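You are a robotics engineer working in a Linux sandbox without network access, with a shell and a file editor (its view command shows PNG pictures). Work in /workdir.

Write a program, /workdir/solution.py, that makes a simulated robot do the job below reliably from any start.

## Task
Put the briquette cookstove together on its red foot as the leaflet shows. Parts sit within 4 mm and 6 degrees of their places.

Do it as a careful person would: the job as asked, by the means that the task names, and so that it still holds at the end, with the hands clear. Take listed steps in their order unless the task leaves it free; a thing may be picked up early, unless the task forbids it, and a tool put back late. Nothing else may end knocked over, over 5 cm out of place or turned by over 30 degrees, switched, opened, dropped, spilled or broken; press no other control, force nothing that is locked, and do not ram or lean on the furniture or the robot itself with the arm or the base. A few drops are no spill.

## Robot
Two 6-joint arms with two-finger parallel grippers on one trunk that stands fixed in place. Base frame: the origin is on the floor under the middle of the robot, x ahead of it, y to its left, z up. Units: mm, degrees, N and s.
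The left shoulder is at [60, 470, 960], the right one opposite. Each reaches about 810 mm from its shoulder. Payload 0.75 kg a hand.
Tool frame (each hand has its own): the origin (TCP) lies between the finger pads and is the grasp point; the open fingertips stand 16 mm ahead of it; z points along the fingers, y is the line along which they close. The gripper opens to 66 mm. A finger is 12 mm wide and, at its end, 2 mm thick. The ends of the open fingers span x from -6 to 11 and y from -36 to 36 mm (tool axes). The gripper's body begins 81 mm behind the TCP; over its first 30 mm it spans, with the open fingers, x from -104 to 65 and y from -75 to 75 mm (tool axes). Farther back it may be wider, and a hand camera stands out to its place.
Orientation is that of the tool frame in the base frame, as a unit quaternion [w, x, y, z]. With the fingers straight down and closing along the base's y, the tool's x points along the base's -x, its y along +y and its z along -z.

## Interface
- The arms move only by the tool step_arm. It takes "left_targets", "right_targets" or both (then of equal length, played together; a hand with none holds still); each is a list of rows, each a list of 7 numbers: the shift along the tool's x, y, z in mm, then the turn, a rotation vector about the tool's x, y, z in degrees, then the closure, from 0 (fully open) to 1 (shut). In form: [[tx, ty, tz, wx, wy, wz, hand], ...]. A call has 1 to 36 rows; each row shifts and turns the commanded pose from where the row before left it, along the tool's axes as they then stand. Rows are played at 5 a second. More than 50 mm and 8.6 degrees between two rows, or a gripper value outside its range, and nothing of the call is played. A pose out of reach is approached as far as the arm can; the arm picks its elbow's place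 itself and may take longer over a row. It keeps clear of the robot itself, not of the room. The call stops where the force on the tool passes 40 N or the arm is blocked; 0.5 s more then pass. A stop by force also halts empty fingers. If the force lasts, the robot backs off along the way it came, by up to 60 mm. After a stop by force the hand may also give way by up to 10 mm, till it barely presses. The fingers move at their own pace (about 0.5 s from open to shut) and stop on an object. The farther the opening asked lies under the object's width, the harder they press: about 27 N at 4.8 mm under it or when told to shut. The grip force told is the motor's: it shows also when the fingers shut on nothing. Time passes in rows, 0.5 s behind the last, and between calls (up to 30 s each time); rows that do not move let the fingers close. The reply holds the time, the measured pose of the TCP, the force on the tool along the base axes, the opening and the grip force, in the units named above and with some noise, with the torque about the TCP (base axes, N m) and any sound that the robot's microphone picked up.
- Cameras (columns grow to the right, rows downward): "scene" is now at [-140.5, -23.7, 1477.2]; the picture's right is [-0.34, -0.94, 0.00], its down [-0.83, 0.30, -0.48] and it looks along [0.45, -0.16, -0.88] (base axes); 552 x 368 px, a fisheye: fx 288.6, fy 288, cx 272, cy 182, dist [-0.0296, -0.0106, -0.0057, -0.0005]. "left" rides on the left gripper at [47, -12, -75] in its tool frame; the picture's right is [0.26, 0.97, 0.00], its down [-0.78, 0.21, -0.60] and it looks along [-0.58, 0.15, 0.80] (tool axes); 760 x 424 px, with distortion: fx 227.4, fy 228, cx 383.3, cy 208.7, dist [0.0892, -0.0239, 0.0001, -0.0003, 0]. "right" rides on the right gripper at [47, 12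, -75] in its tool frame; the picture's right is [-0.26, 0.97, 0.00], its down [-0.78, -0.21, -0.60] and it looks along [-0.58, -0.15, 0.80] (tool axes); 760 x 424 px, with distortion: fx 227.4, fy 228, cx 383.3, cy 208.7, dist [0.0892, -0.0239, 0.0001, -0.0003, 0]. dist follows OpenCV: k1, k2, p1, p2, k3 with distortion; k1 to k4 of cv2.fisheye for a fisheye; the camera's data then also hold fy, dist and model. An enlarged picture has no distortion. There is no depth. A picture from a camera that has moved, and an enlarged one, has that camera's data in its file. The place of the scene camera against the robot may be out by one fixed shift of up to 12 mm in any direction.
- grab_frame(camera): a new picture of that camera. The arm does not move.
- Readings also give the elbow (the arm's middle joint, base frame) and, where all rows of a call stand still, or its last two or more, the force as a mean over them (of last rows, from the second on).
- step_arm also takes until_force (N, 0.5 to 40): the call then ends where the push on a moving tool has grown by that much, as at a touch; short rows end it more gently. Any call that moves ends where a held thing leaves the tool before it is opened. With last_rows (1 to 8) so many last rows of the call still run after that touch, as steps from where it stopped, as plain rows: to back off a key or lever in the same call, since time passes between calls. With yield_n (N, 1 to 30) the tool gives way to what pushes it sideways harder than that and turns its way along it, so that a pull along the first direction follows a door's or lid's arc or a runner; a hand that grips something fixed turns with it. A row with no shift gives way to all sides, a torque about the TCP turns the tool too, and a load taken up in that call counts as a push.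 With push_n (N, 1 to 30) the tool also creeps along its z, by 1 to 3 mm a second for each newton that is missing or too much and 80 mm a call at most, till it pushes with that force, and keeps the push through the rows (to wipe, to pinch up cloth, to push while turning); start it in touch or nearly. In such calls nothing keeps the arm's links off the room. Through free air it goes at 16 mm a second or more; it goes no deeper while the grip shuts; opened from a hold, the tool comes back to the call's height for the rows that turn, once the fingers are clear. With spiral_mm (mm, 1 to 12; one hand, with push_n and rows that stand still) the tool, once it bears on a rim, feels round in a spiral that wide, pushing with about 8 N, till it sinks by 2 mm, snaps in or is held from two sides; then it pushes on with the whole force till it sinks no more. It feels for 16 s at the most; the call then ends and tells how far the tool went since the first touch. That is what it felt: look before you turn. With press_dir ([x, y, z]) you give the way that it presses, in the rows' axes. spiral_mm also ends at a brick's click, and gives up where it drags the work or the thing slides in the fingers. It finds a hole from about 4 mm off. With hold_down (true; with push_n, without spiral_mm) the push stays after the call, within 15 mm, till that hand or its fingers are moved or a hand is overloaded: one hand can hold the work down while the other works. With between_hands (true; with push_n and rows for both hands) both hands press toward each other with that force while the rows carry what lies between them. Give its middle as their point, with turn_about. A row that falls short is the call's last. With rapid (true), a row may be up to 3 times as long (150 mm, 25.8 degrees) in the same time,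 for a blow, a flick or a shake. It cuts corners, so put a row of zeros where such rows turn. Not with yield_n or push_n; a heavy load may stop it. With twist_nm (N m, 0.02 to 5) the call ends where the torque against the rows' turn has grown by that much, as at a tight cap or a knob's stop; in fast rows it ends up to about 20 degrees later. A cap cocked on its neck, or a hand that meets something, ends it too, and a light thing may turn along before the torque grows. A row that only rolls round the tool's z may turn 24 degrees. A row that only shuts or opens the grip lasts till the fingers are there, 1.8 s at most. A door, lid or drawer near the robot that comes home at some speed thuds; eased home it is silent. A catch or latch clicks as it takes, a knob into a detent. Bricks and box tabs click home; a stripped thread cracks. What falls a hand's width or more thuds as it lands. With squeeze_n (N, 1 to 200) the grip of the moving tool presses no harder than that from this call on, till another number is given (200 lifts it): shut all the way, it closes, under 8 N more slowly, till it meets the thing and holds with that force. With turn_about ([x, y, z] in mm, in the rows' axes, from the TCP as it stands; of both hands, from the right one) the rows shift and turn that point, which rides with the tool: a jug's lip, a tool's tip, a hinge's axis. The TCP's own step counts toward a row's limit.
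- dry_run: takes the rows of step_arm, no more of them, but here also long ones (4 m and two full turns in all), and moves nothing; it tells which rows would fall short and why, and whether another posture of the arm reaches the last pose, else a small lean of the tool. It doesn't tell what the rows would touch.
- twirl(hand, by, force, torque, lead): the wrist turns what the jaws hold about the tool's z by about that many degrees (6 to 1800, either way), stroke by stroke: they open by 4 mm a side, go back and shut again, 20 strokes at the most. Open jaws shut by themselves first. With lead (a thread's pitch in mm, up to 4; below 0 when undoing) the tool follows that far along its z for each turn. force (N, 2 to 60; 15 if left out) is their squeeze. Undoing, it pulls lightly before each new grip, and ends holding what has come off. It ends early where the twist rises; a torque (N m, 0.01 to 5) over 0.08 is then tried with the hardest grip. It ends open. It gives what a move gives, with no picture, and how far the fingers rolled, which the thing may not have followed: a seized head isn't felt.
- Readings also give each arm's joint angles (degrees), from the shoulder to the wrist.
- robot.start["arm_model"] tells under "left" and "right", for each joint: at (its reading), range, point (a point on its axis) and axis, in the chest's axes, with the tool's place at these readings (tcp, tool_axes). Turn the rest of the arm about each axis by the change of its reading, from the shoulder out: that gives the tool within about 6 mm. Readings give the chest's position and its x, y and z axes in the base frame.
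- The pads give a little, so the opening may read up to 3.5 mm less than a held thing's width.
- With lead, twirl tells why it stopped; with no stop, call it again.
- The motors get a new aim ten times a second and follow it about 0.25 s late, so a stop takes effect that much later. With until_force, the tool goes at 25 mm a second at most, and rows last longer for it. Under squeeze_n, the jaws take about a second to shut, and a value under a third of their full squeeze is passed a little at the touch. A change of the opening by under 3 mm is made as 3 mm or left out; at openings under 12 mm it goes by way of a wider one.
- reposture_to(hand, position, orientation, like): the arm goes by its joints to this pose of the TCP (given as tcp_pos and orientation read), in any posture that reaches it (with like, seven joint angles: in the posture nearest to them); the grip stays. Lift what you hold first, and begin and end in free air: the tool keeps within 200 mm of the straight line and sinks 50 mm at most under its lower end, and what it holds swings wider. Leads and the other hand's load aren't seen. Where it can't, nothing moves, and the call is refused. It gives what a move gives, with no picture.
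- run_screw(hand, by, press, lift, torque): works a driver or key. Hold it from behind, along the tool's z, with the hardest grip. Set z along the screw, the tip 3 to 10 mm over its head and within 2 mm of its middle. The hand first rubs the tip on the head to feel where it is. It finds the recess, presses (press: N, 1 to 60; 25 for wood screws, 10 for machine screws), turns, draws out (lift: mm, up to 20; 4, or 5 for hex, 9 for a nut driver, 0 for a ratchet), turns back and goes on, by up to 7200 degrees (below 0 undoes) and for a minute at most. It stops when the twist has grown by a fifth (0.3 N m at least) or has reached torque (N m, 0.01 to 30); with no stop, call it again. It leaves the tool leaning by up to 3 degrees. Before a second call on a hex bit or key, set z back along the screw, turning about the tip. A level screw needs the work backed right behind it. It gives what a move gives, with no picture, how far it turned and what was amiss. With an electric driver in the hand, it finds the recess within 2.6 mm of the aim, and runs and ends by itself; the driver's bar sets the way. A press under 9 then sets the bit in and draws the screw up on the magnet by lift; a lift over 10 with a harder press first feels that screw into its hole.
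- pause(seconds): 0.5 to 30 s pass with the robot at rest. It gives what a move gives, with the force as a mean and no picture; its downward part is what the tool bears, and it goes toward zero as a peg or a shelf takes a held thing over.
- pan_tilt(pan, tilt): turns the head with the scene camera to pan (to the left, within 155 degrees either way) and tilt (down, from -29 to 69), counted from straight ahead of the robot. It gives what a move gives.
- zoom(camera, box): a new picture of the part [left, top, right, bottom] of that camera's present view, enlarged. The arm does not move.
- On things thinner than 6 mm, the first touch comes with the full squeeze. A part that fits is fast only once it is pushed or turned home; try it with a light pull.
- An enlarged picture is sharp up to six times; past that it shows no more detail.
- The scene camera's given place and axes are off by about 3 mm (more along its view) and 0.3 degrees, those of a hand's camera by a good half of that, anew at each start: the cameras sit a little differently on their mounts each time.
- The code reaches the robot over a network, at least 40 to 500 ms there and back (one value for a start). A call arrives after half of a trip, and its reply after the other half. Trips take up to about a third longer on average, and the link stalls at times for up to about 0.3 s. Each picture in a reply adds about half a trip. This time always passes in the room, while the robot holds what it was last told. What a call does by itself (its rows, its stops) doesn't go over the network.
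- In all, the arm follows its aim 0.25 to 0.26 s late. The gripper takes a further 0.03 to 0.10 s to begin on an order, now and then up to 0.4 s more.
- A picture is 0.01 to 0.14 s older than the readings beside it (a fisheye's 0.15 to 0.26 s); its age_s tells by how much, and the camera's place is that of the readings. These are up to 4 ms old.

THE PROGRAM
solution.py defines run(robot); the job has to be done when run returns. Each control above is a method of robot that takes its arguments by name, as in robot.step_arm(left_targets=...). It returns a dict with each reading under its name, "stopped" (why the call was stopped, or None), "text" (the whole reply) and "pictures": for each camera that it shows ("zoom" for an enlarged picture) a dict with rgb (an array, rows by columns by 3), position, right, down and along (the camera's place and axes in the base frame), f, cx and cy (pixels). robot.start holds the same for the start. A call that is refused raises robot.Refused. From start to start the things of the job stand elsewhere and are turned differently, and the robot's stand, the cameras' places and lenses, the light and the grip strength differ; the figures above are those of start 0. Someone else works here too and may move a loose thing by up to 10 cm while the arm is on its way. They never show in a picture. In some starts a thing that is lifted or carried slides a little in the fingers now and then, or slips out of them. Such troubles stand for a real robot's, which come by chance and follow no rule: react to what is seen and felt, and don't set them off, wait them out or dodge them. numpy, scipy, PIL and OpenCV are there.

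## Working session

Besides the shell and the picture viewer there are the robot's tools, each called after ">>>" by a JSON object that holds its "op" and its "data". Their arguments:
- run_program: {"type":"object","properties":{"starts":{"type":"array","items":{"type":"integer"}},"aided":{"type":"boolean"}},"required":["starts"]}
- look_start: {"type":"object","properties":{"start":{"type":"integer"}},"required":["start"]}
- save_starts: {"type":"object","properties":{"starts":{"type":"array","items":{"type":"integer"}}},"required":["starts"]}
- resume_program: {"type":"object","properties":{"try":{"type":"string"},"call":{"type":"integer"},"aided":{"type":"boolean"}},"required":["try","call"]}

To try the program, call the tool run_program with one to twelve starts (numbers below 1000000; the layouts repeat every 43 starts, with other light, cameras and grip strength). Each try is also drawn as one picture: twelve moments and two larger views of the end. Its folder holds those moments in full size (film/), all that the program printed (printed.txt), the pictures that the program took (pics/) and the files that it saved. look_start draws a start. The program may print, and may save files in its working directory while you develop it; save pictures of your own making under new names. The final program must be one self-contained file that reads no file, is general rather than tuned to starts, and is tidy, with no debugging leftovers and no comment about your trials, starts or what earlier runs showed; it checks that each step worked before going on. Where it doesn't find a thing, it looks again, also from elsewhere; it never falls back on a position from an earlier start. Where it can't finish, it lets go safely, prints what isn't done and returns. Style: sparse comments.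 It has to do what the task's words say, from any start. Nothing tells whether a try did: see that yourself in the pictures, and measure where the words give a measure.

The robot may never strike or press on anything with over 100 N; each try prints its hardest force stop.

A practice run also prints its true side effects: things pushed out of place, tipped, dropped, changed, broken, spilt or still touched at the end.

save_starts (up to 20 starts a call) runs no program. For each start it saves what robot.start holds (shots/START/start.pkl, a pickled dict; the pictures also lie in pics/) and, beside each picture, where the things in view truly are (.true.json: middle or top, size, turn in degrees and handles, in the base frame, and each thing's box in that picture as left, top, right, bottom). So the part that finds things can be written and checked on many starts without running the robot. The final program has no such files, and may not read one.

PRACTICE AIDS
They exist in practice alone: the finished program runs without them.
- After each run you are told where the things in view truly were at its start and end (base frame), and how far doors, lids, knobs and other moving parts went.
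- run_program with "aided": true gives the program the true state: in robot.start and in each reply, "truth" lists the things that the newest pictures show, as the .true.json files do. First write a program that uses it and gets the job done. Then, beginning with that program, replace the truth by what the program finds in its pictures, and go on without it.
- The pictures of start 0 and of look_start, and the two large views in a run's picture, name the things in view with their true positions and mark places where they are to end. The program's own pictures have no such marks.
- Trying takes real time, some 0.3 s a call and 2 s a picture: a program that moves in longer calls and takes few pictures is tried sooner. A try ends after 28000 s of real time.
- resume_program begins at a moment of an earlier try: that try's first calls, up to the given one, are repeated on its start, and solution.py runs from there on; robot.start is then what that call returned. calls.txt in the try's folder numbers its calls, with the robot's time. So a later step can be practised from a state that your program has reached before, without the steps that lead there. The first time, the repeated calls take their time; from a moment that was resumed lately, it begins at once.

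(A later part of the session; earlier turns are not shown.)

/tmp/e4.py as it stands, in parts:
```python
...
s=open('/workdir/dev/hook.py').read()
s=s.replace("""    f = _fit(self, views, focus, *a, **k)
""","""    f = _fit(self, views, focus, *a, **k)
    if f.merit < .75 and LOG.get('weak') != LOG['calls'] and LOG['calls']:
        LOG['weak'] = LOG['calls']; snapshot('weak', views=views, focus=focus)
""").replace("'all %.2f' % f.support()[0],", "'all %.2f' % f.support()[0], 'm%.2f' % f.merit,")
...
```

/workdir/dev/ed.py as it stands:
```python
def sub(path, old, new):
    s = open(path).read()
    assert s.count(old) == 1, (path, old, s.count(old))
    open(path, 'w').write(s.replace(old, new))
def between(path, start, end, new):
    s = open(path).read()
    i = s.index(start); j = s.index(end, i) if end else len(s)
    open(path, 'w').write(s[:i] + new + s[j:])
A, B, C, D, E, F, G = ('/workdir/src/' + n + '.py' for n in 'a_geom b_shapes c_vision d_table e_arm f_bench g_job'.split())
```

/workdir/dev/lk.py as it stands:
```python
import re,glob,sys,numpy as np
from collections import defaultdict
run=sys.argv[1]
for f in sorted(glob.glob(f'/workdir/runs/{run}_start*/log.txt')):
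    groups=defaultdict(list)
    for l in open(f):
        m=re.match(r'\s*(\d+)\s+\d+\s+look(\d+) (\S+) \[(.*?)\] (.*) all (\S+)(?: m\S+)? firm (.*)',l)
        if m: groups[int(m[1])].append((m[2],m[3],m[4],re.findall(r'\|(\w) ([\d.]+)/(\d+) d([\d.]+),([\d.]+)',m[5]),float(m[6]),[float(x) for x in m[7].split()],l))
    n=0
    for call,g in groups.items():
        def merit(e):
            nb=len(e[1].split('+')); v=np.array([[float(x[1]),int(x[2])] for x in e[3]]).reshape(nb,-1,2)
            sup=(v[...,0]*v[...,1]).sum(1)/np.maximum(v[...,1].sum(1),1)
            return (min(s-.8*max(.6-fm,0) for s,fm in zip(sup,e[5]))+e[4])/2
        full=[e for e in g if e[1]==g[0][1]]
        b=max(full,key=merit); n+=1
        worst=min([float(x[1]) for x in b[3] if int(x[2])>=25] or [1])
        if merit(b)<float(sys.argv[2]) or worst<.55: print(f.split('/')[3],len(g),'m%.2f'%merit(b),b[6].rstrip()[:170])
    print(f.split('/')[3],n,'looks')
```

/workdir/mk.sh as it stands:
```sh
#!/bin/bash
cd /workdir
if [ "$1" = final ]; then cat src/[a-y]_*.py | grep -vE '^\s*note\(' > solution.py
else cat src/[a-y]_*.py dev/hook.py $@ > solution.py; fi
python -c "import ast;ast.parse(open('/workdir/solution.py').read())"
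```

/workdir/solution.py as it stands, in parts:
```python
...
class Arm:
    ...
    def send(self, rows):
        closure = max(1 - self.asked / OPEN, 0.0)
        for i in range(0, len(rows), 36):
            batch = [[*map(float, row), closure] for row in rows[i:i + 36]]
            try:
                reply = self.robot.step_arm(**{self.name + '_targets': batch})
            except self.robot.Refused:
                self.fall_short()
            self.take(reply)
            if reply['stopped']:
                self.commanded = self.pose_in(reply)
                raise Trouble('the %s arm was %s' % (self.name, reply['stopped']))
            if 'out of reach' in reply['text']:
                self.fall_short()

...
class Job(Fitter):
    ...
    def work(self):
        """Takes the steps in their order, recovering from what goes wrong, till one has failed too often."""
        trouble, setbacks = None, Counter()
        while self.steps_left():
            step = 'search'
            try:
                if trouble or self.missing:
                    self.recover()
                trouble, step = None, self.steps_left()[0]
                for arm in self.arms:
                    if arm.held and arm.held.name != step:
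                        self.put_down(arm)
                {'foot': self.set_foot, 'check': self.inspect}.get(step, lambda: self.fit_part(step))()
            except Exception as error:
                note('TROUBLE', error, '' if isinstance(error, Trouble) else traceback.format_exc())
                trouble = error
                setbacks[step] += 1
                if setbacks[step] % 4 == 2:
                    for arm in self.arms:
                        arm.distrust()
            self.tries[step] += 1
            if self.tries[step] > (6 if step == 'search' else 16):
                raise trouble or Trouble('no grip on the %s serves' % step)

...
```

>>> {"op": "run_program", "data": {"starts": [106,107,108,109,110,111,112,113,114,115,129,130]}}

```text
start 106: the program ran to its end; ended at 840 s after 694 calls; force stops 0; side effects: none; picture: runs/036_start106/film.png
truly, at the start (base frame, mm): stove foot middle [542.0, -112.0, 756.0], turned -76.0 degrees; ash cup middle [388.0, -127.0, 751.0], turned 164.0 degrees; pillar middle [496.0, 325.0, 778.0], turned -53.0 degrees; pillar middle [525.0, 287.0, 778.0], turned -53.0 degrees; pillar middle [555.0, 249.0, 778.0], turned -53.0 degrees; grate middle [429.0, 79.0, 749.0], turned -79.0 degrees; clay liner middle [582.0, 123.0, 776.0], turned -4.0 degrees; stove jacket middle [664.0, -318.0, 790.0], turned -157.0 degrees; top ring middle [700.0, -485.0, 755.0], turned 74.0 degrees; pot rest middle [497.0, -268.0, 770.0], turned -76.0 degrees; pot rest middle [509.0, -315.0, 770.0], turned -76.0 degrees; pot rest middle [520.0, -361.0, 770.0], turned -76.0 degrees; slotted holder middle [509.0, -315.0, 751.0], turned -76.0 degrees; pillar block middle [525.0, 287.0, 753.0], turned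 -53.0 degrees
truly, at the end (base frame, mm): stove foot middle [416.0, -26.0, 756.0], turned -71.0 degrees; ash cup middle [416.0, -25.0, 765.0], turned 122.0 degrees; pillar middle [473.0, -6.0, 786.0], turned -43.0 degrees; grate middle [425.0, -22.0, 815.0], turned -71.0 degrees; clay liner middle [417.0, -25.0, 847.0], turned -31.0 degrees; stove jacket middle [415.0, -25.0, 861.0], turned -107.0 degrees; top ring middle [414.0, -25.0, 918.0], turned 166.0 degrees; pot rest middle [453.0, -14.0, 936.0], turned -74.0 degrees; pot rest middle [385.0, 3.0, 936.0], turned -134.0 degrees; pot rest middle [404.0, -63.0, 936.0], turned -14.0 degrees

start 107: the program ran to its end; ended at 848 s after 525 calls; force stops 0; side effects: none; picture: runs/036_start107/film.png
truly, at the start (base frame, mm): stove foot middle [365.0, 53.0, 756.0], turned -2.0 degrees; ash cup middle [505.0, -27.0, 751.0], turned -2.0 degrees; pillar middle [407.0, 317.0, 778.0], turned -125.0 degrees; pillar middle [380.0, 278.0, 778.0], turned -125.0 degrees; pillar middle [353.0, 238.0, 778.0], turned -125.0 degrees; grate middle [576.0, 171.0, 749.0], turned -161.0 degrees; clay liner middle [404.0, 450.0, 776.0], turned -177.0 degrees; stove jacket middle [542.0, -190.0, 790.0], turned 16.0 degrees; top ring middle [425.0, -389.0, 755.0], turned -175.0 degrees; pot rest middle [371.0, -123.0, 770.0], turned -100.0 degrees; pot rest middle [363.0, -170.0, 770.0], turned -100.0 degrees; pot rest middle [355.0, -217.0, 770.0], turned -100.0 degrees; pillar block middle [380.0, 278.0, 753.0], turned -125.0 degrees; slotted holder middle [363.0, -170.0, 751.0], turned -100.0 degrees
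truly, at the end (base frame, mm): stove foot middle [365.0, 53.0, 756.0], turned -2.0 degrees; ash cup middle [364.0, 53.0, 765.0], turned -64.0 degrees; grate middle [356.0, 48.0, 815.0], turned 118.0 degrees; stove jacket middle [364.0, 52.0, 861.0], turned 15.0 degrees; top ring middle [364.0, 51.0, 918.0], turned 117.0 degrees; pot rest middle [366.0, 91.0, 936.0], turned -2.0 degrees; pot rest middle [397.0, 30.0, 936.0], turned -122.0 degrees; pot rest middle [328.0, 33.0, 936.0], turned -63.0 degrees; pillar block middle [380.0, 278.0, 753.0], turned -124.0 degrees

start 108: the program ran to its end; ended at 1258 s after 723 calls; force stops 0; side effects: none; picture: runs/036_start108/film.png
truly, at the start (base frame, mm): stove foot middle [560.0, -48.0, 756.0], turned 129.0 degrees; ash cup middle [528.0, 140.0, 751.0], turned -62.0 degrees; pillar middle [466.0, 368.0, 778.0], turned -115.0 degrees; pillar middle [446.0, 324.0, 778.0], turned -115.0 degrees; pillar middle [426.0, 280.0, 778.0], turned -115.0 degrees; grate middle [683.0, 154.0, 749.0], turned 90.0 degrees; clay liner middle [598.0, 400.0, 776.0], turned -161.0 degrees; stove jacket middle [652.0, -246.0, 790.0], turned -21.0 degrees; top ring middle [600.0, -435.0, 755.0], turned -97.0 degrees; pot rest middle [466.0, -226.0, 770.0], turned -57.0 degrees; pot rest middle [492.0, -266.0, 770.0], turned -57.0 degrees; pot rest middle [518.0, -307.0, 770.0], turned -57.0 degrees; pillar block middle [446.0, 324.0, 753.0], turned -115.0 degrees; slotted holder middle [492.0, -266.0, 751.0], turned -57.0 degrees
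truly, at the end (base frame, mm): stove foot middle [455.0, -32.0, 756.0], turned 73.0 degrees; ash cup middle [457.0, -31.0, 765.0], turned -58.0 degrees; grate middle [446.0, -29.0, 815.0], turned 74.0 degrees; stove jacket middle [456.0, -31.0, 861.0], turned -6.0 degrees; top ring middle [456.0, -30.0, 918.0], turned -47.0 degrees; pot rest middle [466.0, -69.0, 936.0], turned 13.0 degrees; pot rest middle [486.0, -2.0, 936.0], turned -47.0 degrees; pot rest middle [418.0, -18.0, 936.0], turned 73.0 degrees; pillar block middle [449.0, 326.0, 753.0], turned -115.0 degrees

start 109: the program ran to its end; ended at 844 s after 624 calls; force stops 0; side effects: none; picture: runs/036_start109/film.png
truly, at the start (base frame, mm): stove foot middle [523.0, -8.0, 756.0], turned -87.0 degrees; ash cup middle [361.0, -26.0, 751.0], turned -120.0 degrees; pillar middle [429.0, 314.0, 778.0], turned -109.0 degrees; pillar middle [413.0, 269.0, 778.0], turned -109.0 degrees; pillar middle [398.0, 223.0, 778.0], turned -109.0 degrees; grate middle [568.0, 190.0, 749.0], turned 31.0 degrees; clay liner middle [574.0, 332.0, 776.0], turned -6.0 degrees; stove jacket middle [548.0, -235.0, 790.0], turned 53.0 degrees; top ring middle [657.0, -392.0, 755.0], turned -108.0 degrees; pot rest middle [358.0, -231.0, 770.0], turned -87.0 degrees; pot rest middle [361.0, -279.0, 770.0], turned -87.0 degrees; pot rest middle [364.0, -327.0, 770.0], turned -87.0 degrees; pillar block middle [413.0, 269.0, 753.0], turned -109.0 degrees; slotted holder middle [361.0, -279.0, 751.0], turned -87.0 degrees
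truly, at the end (base frame, mm): stove foot middle [423.0, -18.0, 756.0], turned -135.0 degrees; grate middle [426.0, -8.0, 815.0], turned -15.0 degrees; clay liner middle [424.0, -17.0, 847.0], turned -72.0 degrees; stove jacket middle [422.0, -17.0, 861.0], turned 38.0 degrees; top ring middle [422.0, -17.0, 918.0], turned -15.0 degrees; pot rest middle [431.0, 21.0, 936.0], turned -15.0 degrees; pot rest middle [450.0, -45.0, 936.0], turned -134.0 degrees; pot rest middle [383.0, -28.0, 936.0], turned -75.0 degrees; slotted holder middle [361.0, -279.0, 751.0], turned -87.0 degrees; pillar block middle [415.0, 268.0, 753.0], turned -109.0 degrees

start 110: the program ran to its end; ended at 1067 s after 668 calls; force stops 0; side effects: none; picture: runs/036_start110/film.png
truly, at the start (base frame, mm): stove foot middle [521.0, -165.0, 756.0], turned -168.0 degrees; ash cup middle [383.0, 20.0, 751.0], turned 39.0 degrees; pillar middle [409.0, 223.0, 778.0], turned -67.0 degrees; pillar middle [428.0, 179.0, 778.0], turned -67.0 degrees; pillar middle [447.0, 135.0, 778.0], turned -67.0 degrees; grate middle [590.0, 31.0, 749.0], turned 117.0 degrees; clay liner middle [560.0, 198.0, 776.0], turned 105.0 degrees; stove jacket middle [556.0, -354.0, 790.0], turned -56.0 degrees; top ring middle [694.0, -529.0, 755.0], turned -126.0 degrees; pot rest middle [389.0, -362.0, 770.0], turned -79.0 degrees; pot rest middle [399.0, -409.0, 770.0], turned -79.0 degrees; pot rest middle [408.0, -456.0, 770.0], turned -79.0 degrees; pillar block middle [428.0, 179.0, 753.0], turned -67.0 degrees; slotted holder middle [399.0, -409.0, 751.0], turned -79.0 degrees
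truly, at the end (base frame, mm): stove foot middle [415.0, -29.0, 756.0], turned 167.0 degrees; ash cup middle [416.0, -29.0, 765.0], turned 102.0 degrees; pillar middle [401.0, -88.0, 786.0], turned -27.0 degrees; grate middle [408.0, -23.0, 815.0], turned 47.0 degrees; clay liner middle [416.0, -30.0, 847.0], turned 49.0 degrees; stove jacket middle [415.0, -28.0, 861.0], turned 51.0 degrees; top ring middle [415.0, -27.0, 918.0], turned -73.0 degrees; pot rest middle [454.0, -16.0, 936.0], turned -73.0 degrees; pot rest middle [406.0, -66.0, 936.0], turned -13.0 degrees; pot rest middle [386.0, 0.0, 936.0], turned 47.0 degrees; slotted holder middle [398.0, -409.0, 751.0], turned -80.0 degrees

start 111: the program ran to its end; ended at 985 s after 552 calls; force stops 0; side effects: none; picture: runs/036_start111/film.png
truly, at the start (base frame, mm): stove foot middle [368.0, -113.0, 756.0], turned -170.0 degrees; ash cup middle [388.0, 489.0, 751.0], turned -115.0 degrees; pillar middle [394.0, 359.0, 778.0], turned -99.0 degrees; pillar middle [386.0, 311.0, 778.0], turned -99.0 degrees; pillar middle [378.0, 264.0, 778.0], turned -99.0 degrees; grate middle [528.0, 226.0, 749.0], turned 76.0 degrees; clay liner middle [402.0, 55.0, 776.0], turned 170.0 degrees; stove jacket middle [377.0, -511.0, 790.0], turned 166.0 degrees; top ring middle [546.0, -329.0, 755.0], turned 169.0 degrees; pot rest middle [357.0, -263.0, 770.0], turned -111.0 degrees; pot rest middle [340.0, -308.0, 770.0], turned -111.0 degrees; pot rest middle [323.0, -353.0, 770.0], turned -111.0 degrees; slotted holder middle [340.0, -308.0, 751.0], turned -111.0 degrees; pillar block middle [386.0, 311.0, 753.0], turned -99.0 degrees
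truly, at the end (base frame, mm): stove foot middle [341.0, -81.0, 756.0], turned 178.0 degrees; grate middle [333.0, -76.0, 815.0], turned 58.0 degrees; stove jacket middle [340.0, -81.0, 861.0], turned -139.0 degrees; top ring middle [340.0, -80.0, 918.0], turned 178.0 degrees; pot rest middle [306.0, -59.0, 936.0], turned 58.0 degrees; pot rest middle [375.0, -61.0, 936.0], turned -62.0 degrees; pot rest middle [338.0, -120.0, 936.0], turned -2.0 degrees; pillar block middle [391.0, 311.0, 753.0], turned -100.0 degrees; slotted holder middle [340.0, -308.0, 751.0], turned -111.0 degrees

start 112: the program ran to its end; ended at 1016 s after 657 calls; force stops 0; side effects: none; picture: runs/036_start112/film.png
truly, at the start (base frame, mm): stove foot middle [621.0, -87.0, 756.0], turned -14.0 degrees; ash cup middle [439.0, 15.0, 751.0], turned 150.0 degrees; pillar middle [463.0, 248.0, 778.0], turned -78.0 degrees; pillar middle [473.0, 201.0, 778.0], turned -78.0 degrees; pillar middle [484.0, 154.0, 778.0], turned -78.0 degrees; grate middle [678.0, 135.0, 749.0], turned -11.0 degrees; clay liner middle [631.0, 356.0, 776.0], turned 77.0 degrees; stove jacket middle [532.0, -261.0, 790.0], turned -96.0 degrees; top ring middle [612.0, -425.0, 755.0], turned 142.0 degrees; pot rest middle [409.0, -233.0, 770.0], turned -92.0 degrees; pot rest middle [408.0, -281.0, 770.0], turned -92.0 degrees; pot rest middle [406.0, -329.0, 770.0], turned -92.0 degrees; slotted holder middle [408.0, -281.0, 751.0], turned -92.0 degrees; pillar block middle [473.0, 201.0, 753.0], turned -78.0 degrees
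truly, at the end (base frame, mm): stove foot middle [452.0, -24.0, 756.0], turned -41.0 degrees; ash cup middle [452.0, -23.0, 765.0], turned 154.0 degrees; pillar middle [472.0, -80.0, 786.0], turned -145.0 degrees; grate middle [458.0, -16.0, 815.0], turned -41.0 degrees; stove jacket middle [451.0, -24.0, 861.0], turned -123.0 degrees; top ring middle [450.0, -24.0, 918.0], turned -161.0 degrees; pot rest middle [476.0, 6.0, 936.0], turned -41.0 degrees; pot rest middle [463.0, -62.0, 936.0], turned -160.0 degrees; pot rest middle [411.0, -17.0, 936.0], turned -101.0 degrees; slotted holder middle [408.0, -280.0, 751.0], turned -92.0 degrees

start 113: the program ran to its end; ended at 952 s after 596 calls; force stops 0; side effects: none; picture: runs/036_start113/film.png
truly, at the start (base frame, mm): stove foot middle [600.0, -46.0, 756.0], turned 104.0 degrees; ash cup middle [445.0, 458.0, 751.0], turned -157.0 degrees; pillar middle [417.0, 277.0, 778.0], turned -68.0 degrees; pillar middle [435.0, 233.0, 778.0], turned -68.0 degrees; pillar middle [453.0, 188.0, 778.0], turned -68.0 degrees; grate middle [605.0, 186.0, 749.0], turned -66.0 degrees; clay liner middle [593.0, 374.0, 776.0], turned 63.0 degrees; stove jacket middle [712.0, -263.0, 790.0], turned -78.0 degrees; top ring middle [609.0, -427.0, 755.0], turned -105.0 degrees; pot rest middle [461.0, -307.0, 770.0], turned -108.0 degrees; pot rest middle [446.0, -353.0, 770.0], turned -108.0 degrees; pot rest middle [431.0, -399.0, 770.0], turned -108.0 degrees; pillar block middle [435.0, 233.0, 753.0], turned -68.0 degrees; slotted holder middle [446.0, -353.0, 751.0], turned -108.0 degrees
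truly, at the end (base frame, mm): stove foot middle [446.0, -13.0, 756.0], turned 74.0 degrees; ash cup middle [446.0, -14.0, 765.0], turned -126.0 degrees; pillar middle [389.0, 4.0, 786.0], turned -125.0 degrees; pillar middle [490.0, 29.0, 786.0], turned -136.0 degrees; pillar middle [461.0, -71.0, 786.0], turned -165.0 degrees; grate middle [454.0, -6.0, 815.0], turned -46.0 degrees; clay liner middle [447.0, -14.0, 847.0], turned 32.0 degrees; stove jacket middle [446.0, -13.0, 861.0], turned -50.0 degrees; top ring middle [445.0, -14.0, 918.0], turned -46.0 degrees; pot rest middle [474.0, 14.0, 936.0], turned -46.0 degrees; pot rest middle [407.0, -3.0, 936.0], turned -106.0 degrees; pot rest middle [455.0, -52.0, 936.0], turned -166.0 degrees; slotted holder middle [448.0, -352.0, 751.0], turned -108.0 degrees

start 114: the program ran to its end; ended at 770 s after 581 calls; force stops 0; side effects: none; picture: runs/036_start114/film.png
truly, at the start (base frame, mm): stove foot middle [445.0, -46.0, 756.0], turned -98.0 degrees; ash cup middle [482.0, 346.0, 751.0], turned 36.0 degrees; pillar middle [337.0, 277.0, 778.0], turned -75.0 degrees; pillar middle [350.0, 230.0, 778.0], turned -75.0 degrees; pillar middle [362.0, 184.0, 778.0], turned -75.0 degrees; grate middle [585.0, 178.0, 749.0], turned 174.0 degrees; clay liner middle [588.0, 365.0, 776.0], turned -26.0 degrees; stove jacket middle [528.0, -231.0, 790.0], turned -114.0 degrees; top ring middle [490.0, -384.0, 755.0], turned 160.0 degrees; pot rest middle [354.0, -307.0, 770.0], turned -81.0 degrees; pot rest middle [362.0, -354.0, 770.0], turned -81.0 degrees; pot rest middle [370.0, -402.0, 770.0], turned -81.0 degrees; pillar block middle [350.0, 230.0, 753.0], turned -75.0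 degrees; slotted holder middle [362.0, -354.0, 751.0], turned -81.0 degrees
truly, at the end (base frame, mm): stove foot middle [427.0, -19.0, 756.0], turned -87.0 degrees; ash cup middle [425.0, -19.0, 765.0], turned -66.0 degrees; grate middle [422.0, -27.0, 815.0], turned 153.0 degrees; clay liner middle [426.0, -19.0, 847.0], turned -52.0 degrees; stove jacket middle [427.0, -19.0, 861.0], turned -35.0 degrees; top ring middle [427.0, -20.0, 918.0], turned 152.0 degrees; pot rest middle [466.0, -19.0, 936.0], turned -87.0 degrees; pot rest middle [405.0, 13.0, 936.0], turned -148.0 degrees; pot rest middle [408.0, -56.0, 936.0], turned -28.0 degrees; slotted holder middle [364.0, -355.0, 751.0], turned -81.0 degrees

start 115: the program ran to its end; ended at 931 s after 572 calls; force stops 0; side effects: none; picture: runs/036_start115/film.png
truly, at the start (base frame, mm): stove foot middle [468.0, -101.0, 756.0], turned 100.0 degrees; ash cup middle [396.0, -285.0, 751.0], turned -99.0 degrees; pillar middle [319.0, 226.0, 778.0], turned -70.0 degrees; pillar middle [336.0, 181.0, 778.0], turned -70.0 degrees; pillar middle [352.0, 136.0, 778.0], turned -70.0 degrees; grate middle [527.0, 126.0, 749.0], turned 7.0 degrees; clay liner middle [654.0, 281.0, 776.0], turned -34.0 degrees; stove jacket middle [579.0, -297.0, 790.0], turned -69.0 degrees; top ring middle [581.0, -484.0, 755.0], turned -101.0 degrees; pot rest middle [373.0, -373.0, 770.0], turned -73.0 degrees; pot rest middle [387.0, -419.0, 770.0], turned -73.0 degrees; pot rest middle [401.0, -465.0, 770.0], turned -73.0 degrees; pillar block middle [336.0, 181.0, 753.0], turned -70.0 degrees; slotted holder middle [387.0, -419.0, 751.0], turned -73.0 degrees
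truly, at the end (base frame, mm): stove foot middle [400.0, -26.0, 756.0], turned 43.0 degrees; ash cup middle [399.0, -27.0, 765.0], turned -72.0 degrees; pillar middle [359.0, 17.0, 786.0], turned -77.0 degrees; pillar middle [383.0, -84.0, 786.0], turned -153.0 degrees; grate middle [393.0, -20.0, 815.0], turned 43.0 degrees; stove jacket middle [400.0, -28.0, 861.0], turned -84.0 degrees; top ring middle [399.0, -28.0, 918.0], turned -78.0 degrees; pot rest middle [386.0, -66.0, 936.0], turned -18.0 degrees; pot rest middle [372.0, 1.0, 936.0], turned 42.0 degrees; pot rest middle [438.0, -19.0, 936.0], turned 104.0 degrees; slotted holder middle [390.0, -418.0, 751.0], turned -71.0 degrees

start 129: the program ran to its end; ended at 1048 s after 678 calls; force stops 0; side effects: none; picture: runs/036_start129/film.png
truly, at the start (base frame, mm): stove foot middle [559.0, 2.0, 756.0], turned -93.0 degrees; ash cup middle [411.0, -43.0, 751.0], turned -24.0 degrees; pillar middle [402.0, 397.0, 778.0], turned -97.0 degrees; pillar middle [395.0, 349.0, 778.0], turned -97.0 degrees; pillar middle [389.0, 301.0, 778.0], turned -97.0 degrees; grate middle [614.0, 197.0, 749.0], turned 70.0 degrees; clay liner middle [622.0, 340.0, 776.0], turned -174.0 degrees; stove jacket middle [521.0, -171.0, 790.0], turned -87.0 degrees; top ring middle [581.0, -454.0, 755.0], turned -176.0 degrees; pot rest middle [375.0, -201.0, 770.0], turned -90.0 degrees; pot rest middle [375.0, -249.0, 770.0], turned -90.0 degrees; pot rest middle [374.0, -297.0, 770.0], turned -90.0 degrees; pillar block middle [395.0, 349.0, 753.0], turned -97.0 degrees; slotted holder middle [375.0, -249.0, 751.0], turned -90.0 degrees
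truly, at the end (base frame, mm): stove foot middle [417.0, -30.0, 756.0], turned -126.0 degrees; ash cup middle [417.0, -29.0, 765.0], turned -1.0 degrees; pillar middle [423.0, 30.0, 786.0], turned -82.0 degrees; grate middle [418.0, -20.0, 815.0], turned -6.0 degrees; stove jacket middle [417.0, -29.0, 861.0], turned -2.0 degrees; top ring middle [417.0, -28.0, 918.0], turned -127.0 degrees; pot rest middle [422.0, 11.0, 936.0], turned -7.0 degrees; pot rest middle [449.0, -52.0, 936.0], turned -127.0 degrees; pot rest middle [380.0, -44.0, 936.0], turned -67.0 degrees; pillar block middle [398.0, 349.0, 753.0], turned -96.0 degrees

start 130: the program ran to its end; ended at 705 s after 529 calls; force stops 0; side effects: none; picture: runs/036_start130/film.png
truly, at the start (base frame, mm): stove foot middle [428.0, -20.0, 756.0], turned -97.0 degrees; ash cup middle [632.0, -67.0, 751.0], turned -164.0 degrees; pillar middle [362.0, 294.0, 778.0], turned -81.0 degrees; pillar middle [370.0, 246.0, 778.0], turned -81.0 degrees; pillar middle [378.0, 199.0, 778.0], turned -81.0 degrees; grate middle [513.0, 180.0, 749.0], turned -133.0 degrees; clay liner middle [538.0, 374.0, 776.0], turned 83.0 degrees; stove jacket middle [563.0, -244.0, 790.0], turned 17.0 degrees; top ring middle [585.0, -451.0, 755.0], turned -82.0 degrees; pot rest middle [356.0, -245.0, 770.0], turned -107.0 degrees; pot rest middle [342.0, -290.0, 770.0], turned -107.0 degrees; pot rest middle [328.0, -336.0, 770.0], turned -107.0 degrees; pillar block middle [370.0, 246.0, 753.0], turned -81.0 degrees; slotted holder middle [342.0, -290.0, 751.0], turned -107.0 degrees
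truly, at the end (base frame, mm): stove foot middle [428.0, -20.0, 756.0], turned -97.0 degrees; ash cup middle [428.0, -20.0, 765.0], turned 173.0 degrees; grate middle [438.0, -22.0, 815.0], turned -97.0 degrees; stove jacket middle [428.0, -21.0, 861.0], turned -6.0 degrees; top ring middle [428.0, -21.0, 918.0], turned 24.0 degrees; pot rest middle [468.0, -26.0, 936.0], turned -96.0 degrees; pot rest middle [404.0, -54.0, 936.0], turned -37.0 degrees; pot rest middle [412.0, 15.0, 936.0], turned -156.0 degrees; slotted holder middle [342.0, -290.0, 751.0], turned -106.0 degrees
```

```bash
cd /workdir; for d in runs/036_*; do echo "== $d $(grep -c wiggled $d/log.txt) wiggles"; grep -E "TROUBLE|Traceback|TEXT" $d/log.txt | cut -c1-130; done; python dev/lk.py 036 0.70 | grep -v looks$ | cut -c1-200; ls runs/036_start106
```

```text
== runs/036_start106 0 wiggles
497  572 TROUBLE the right arm was stopped in row 9 (right hand): the held thing left the tool; the commanded pose is now the meas
== runs/036_start107 0 wiggles
 24   32 TROUBLE the cup is not seen where it should be 
== runs/036_start108 0 wiggles
135  235 TROUBLE the left arm was stopped in row 21 (left hand): the held thing left the tool; the commanded pose is now the measu
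== runs/036_start109 1 wiggles
331  412 TROUBLE the left arm was stopped in row 7 (left hand): the held thing left the tool; the commanded pose is now the measur
== runs/036_start110 0 wiggles
318  477 TROUBLE the grate is not seen where it should be 
343  523 TROUBLE the liner has been moved 
== runs/036_start111 0 wiggles
 56   93 TROUBLE the cup is not seen where it should be 
== runs/036_start112 1 wiggles
== runs/036_start113 0 wiggles
365  558 TROUBLE the jacket is not seen where it should be 
== runs/036_start114 0 wiggles
== runs/036_start115 0 wiggles
== runs/036_start129 1 wiggles
539  822 TROUBLE the right arm was stopped in row 5 (right hand): the held thing left the tool; the commanded pose is now the meas
568  870 TROUBLE the right arm was stopped in row 5 (right hand): the held thing left the tool; the commanded pose is now the meas
== runs/036_start130 1 wiggles
036_start107 2 m0.18  24   32    look002 cup [30.1] |r 0.42/224 d49.9,10.0 all 0.25 m-0.03 firm 0.21
036_start110 2 m0.23 318  477    look070 grate [6.2] |l 0.16/75 d0.5,0.2 all 0.73 m0.03 firm 0.07
036_start111 2 m-0.17  56   93    look010 cup [7.9] |l 0.05/307 d3.2,0.4 all 0.08 m-0.37 firm 0.01
036_start113 2 m-0.19 365  558    look079 jacket [8.2] |r 0.05/133 d1.5,0.0 all 0.05 m-0.39 firm 0.01
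calls.txt
film
film.png
log.txt
look001.jpg
look002.jpg
look003.jpg
look004.jpg
look005.jpg
look006.jpg
look007.jpg
look008.jpg
look009.jpg
look010.jpg
look011.jpg
look012.jpg
look013.jpg
look014.jpg
look015.jpg
look016.jpg
look017.jpg
look018.jpg
look019.jpg
look020.jpg
look021.jpg
look022.jpg
look023.jpg
look024.jpg
look025.jpg
look026.jpg
look027.jpg
look028.jpg
look029.jpg
look030.jpg
look031.jpg
look032.jpg
look033.jpg
look034.jpg
look035.jpg
look036.jpg
look037.jpg
look038.jpg
look039.jpg
look040.jpg
look041.jpg
look042.jpg
look043.jpg
look044.jpg
look045.jpg
look046.jpg
look047.jpg
look048.jpg
look049.jpg
look050.jpg
look051.jpg
look052.jpg
look053.jpg
look054.jpg
look055.jpg
look056.jpg
look057.jpg
look058.jpg
look059.jpg
look060.jpg
look061.jpg
look062.jpg
look063.jpg
look064.jpg
look065.jpg
look066.jpg
look067.jpg
look068.jpg
look069.jpg
look070.jpg
look071.jpg
look072.jpg
look073.jpg
look074.jpg
look075.jpg
look076.jpg
look077.jpg
look078.jpg
look079.jpg
look080.jpg
look081.jpg
look082.jpg
look083.jpg
look084.jpg
look085.jpg
look086.jpg
look087.jpg
look088.jpg
look089.jpg
look090.jpg
look091.jpg
look092.jpg
look093.jpg
look094.jpg
look095.jpg
look096.jpg
look097.jpg
look098.jpg
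look099.jpg
look100.jpg
look101.jpg
look102.jpg
look103.jpg
look104.jpg
look105.jpg
look106.jpg
look107.jpg
look108.jpg
look109.jpg
look110.jpg
look111.jpg
look112.jpg
look113.jpg
look114.jpg
look115.jpg
look116.jpg
look117.jpg
look118.jpg
look119.jpg
look120.jpg
look121.jpg
look122.jpg
look123.jpg
look124.jpg
look125.jpg
look126.jpg
look127.jpg
look128.jpg
look129.jpg
look130.jpg
look131.jpg
look132.jpg
look133.jpg
look134.jpg
look135.jpg
look136.jpg
look137.jpg
look138.jpg
look139.jpg
look140.jpg
look141.jpg
look142.jpg
look143.jpg
look144.jpg
look145.jpg
look146.jpg
look147.jpg
look148.jpg
look149.jpg
look150.jpg
look151.jpg
look152.jpg
look153.jpg
look154.jpg
look155.jpg
look156.jpg
look157.jpg
look158.jpg
look159.jpg
pics
plays.pkl
printed.txt
snap0200_released.pkl
snap0217_weak.pkl
snap0251_released.pkl
snap0300_released.pkl
snap0346_released.pkl
snap0385_released.pkl
snap0429_released.pkl
snap0446_weak.pkl
snap0481_released.pkl
snap0497_trouble.pkl
snap0553_released.pkl
snap0594_released.pkl
snap0639_released.pkl
snap0680_released.pkl
snap0686_released.pkl
snap0688_released.pkl
snap0690_released.pkl
snap0692_released.pkl
solution.py
```

```bash
cd /workdir && sed -n 494,500p runs/036_start106/calls.txt | cut -c1-250; cat runs/036_start106/printed.txt | head; ./mk.sh final && python dev/unused.py | grep -v '\[\]$'; grep -nE "note\(|traceback|truth|open\(|pickle|import (os|sys|time)" solution.py; tail -32 solution.py; cp solution.py bak/final_037.py; df -h /workdir | tail -1
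```

```text
494 567.0 s step_arm
495 568.2 s step_arm
496 568.3 s zoom
497 571.8 s step_arm
498 572.9 s step_arm
499 573.8 s step_arm
500 575.4 s step_arm
unused top ['run']
unused attrs set()

    def set_down_here(self, arm):
        """Lowers what the hand holds onto whatever is under it."""
        for _ in range(60):
            before = arm.hand.T[2, 3]
            arm.ease(shifted(arm.hand.T, -6 * UP))
            if before - arm.hand.T[2, 3] < 1 and arm.force[2] > 8:
                return

    def withdraw(self):
        """Leaves both hands empty and clear of everything."""
        for arm in self.arms:
            for set_down in (self.put_down, self.put_down, self.set_down_here):
                with suppress(Exception):
                    if arm.held and not arm.is_empty():
                        set_down(arm)
                    if arm.grip:
                        self.let_go(arm)
        for arm in self.arms * 2:
            with suppress(Exception):
                if arm.grip:
                    self.let_go(arm)
                self.park(arm)


def run(robot):
    job = Job(robot)
    try:
        job.work()
    except Exception as error:
        print('Stopped: %s. Not done: %s.' % (error, ', '.join(job.steps_left())))
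    job.withdraw()
/dev/vda        252G   30G   52G  37% /
```

```bash
cd /workdir && cat > /tmp/e.py <<'EOF'
exec(open('/workdir/dev/ed.py').read())
sub(G, '''                trouble = error
''', '''                print('Setback at the %s: %s.' % (step, error))
                trouble = error
''')
sub(E, "(self.name, reply['stopped']))", "(self.name, reply['stopped'].split(';')[0]))")
sub(G, '''        job.work()
''', '''        job.work()
        print('The stove is assembled.')
''')
EOF
python /tmp/e.py; ./mk.sh final && python dev/unused.py | grep -v '\[\]$'; cp solution.py bak/final_037.py; rm -rf bak/src_037; cp -r src bak/src_037; grep -n "print(" solution.py; md5sum solution.py
```

```text
unused top ['run']
unused attrs set()
2028:                print('Setback at the %s: %s.' % (step, error))
2066:        print('The stove is assembled.')
2068:        print('Stopped: %s. Not done: %s.' % (error, ', '.join(job.steps_left())))
34233a8db802ec6736126a9ab3086492  solution.py
```

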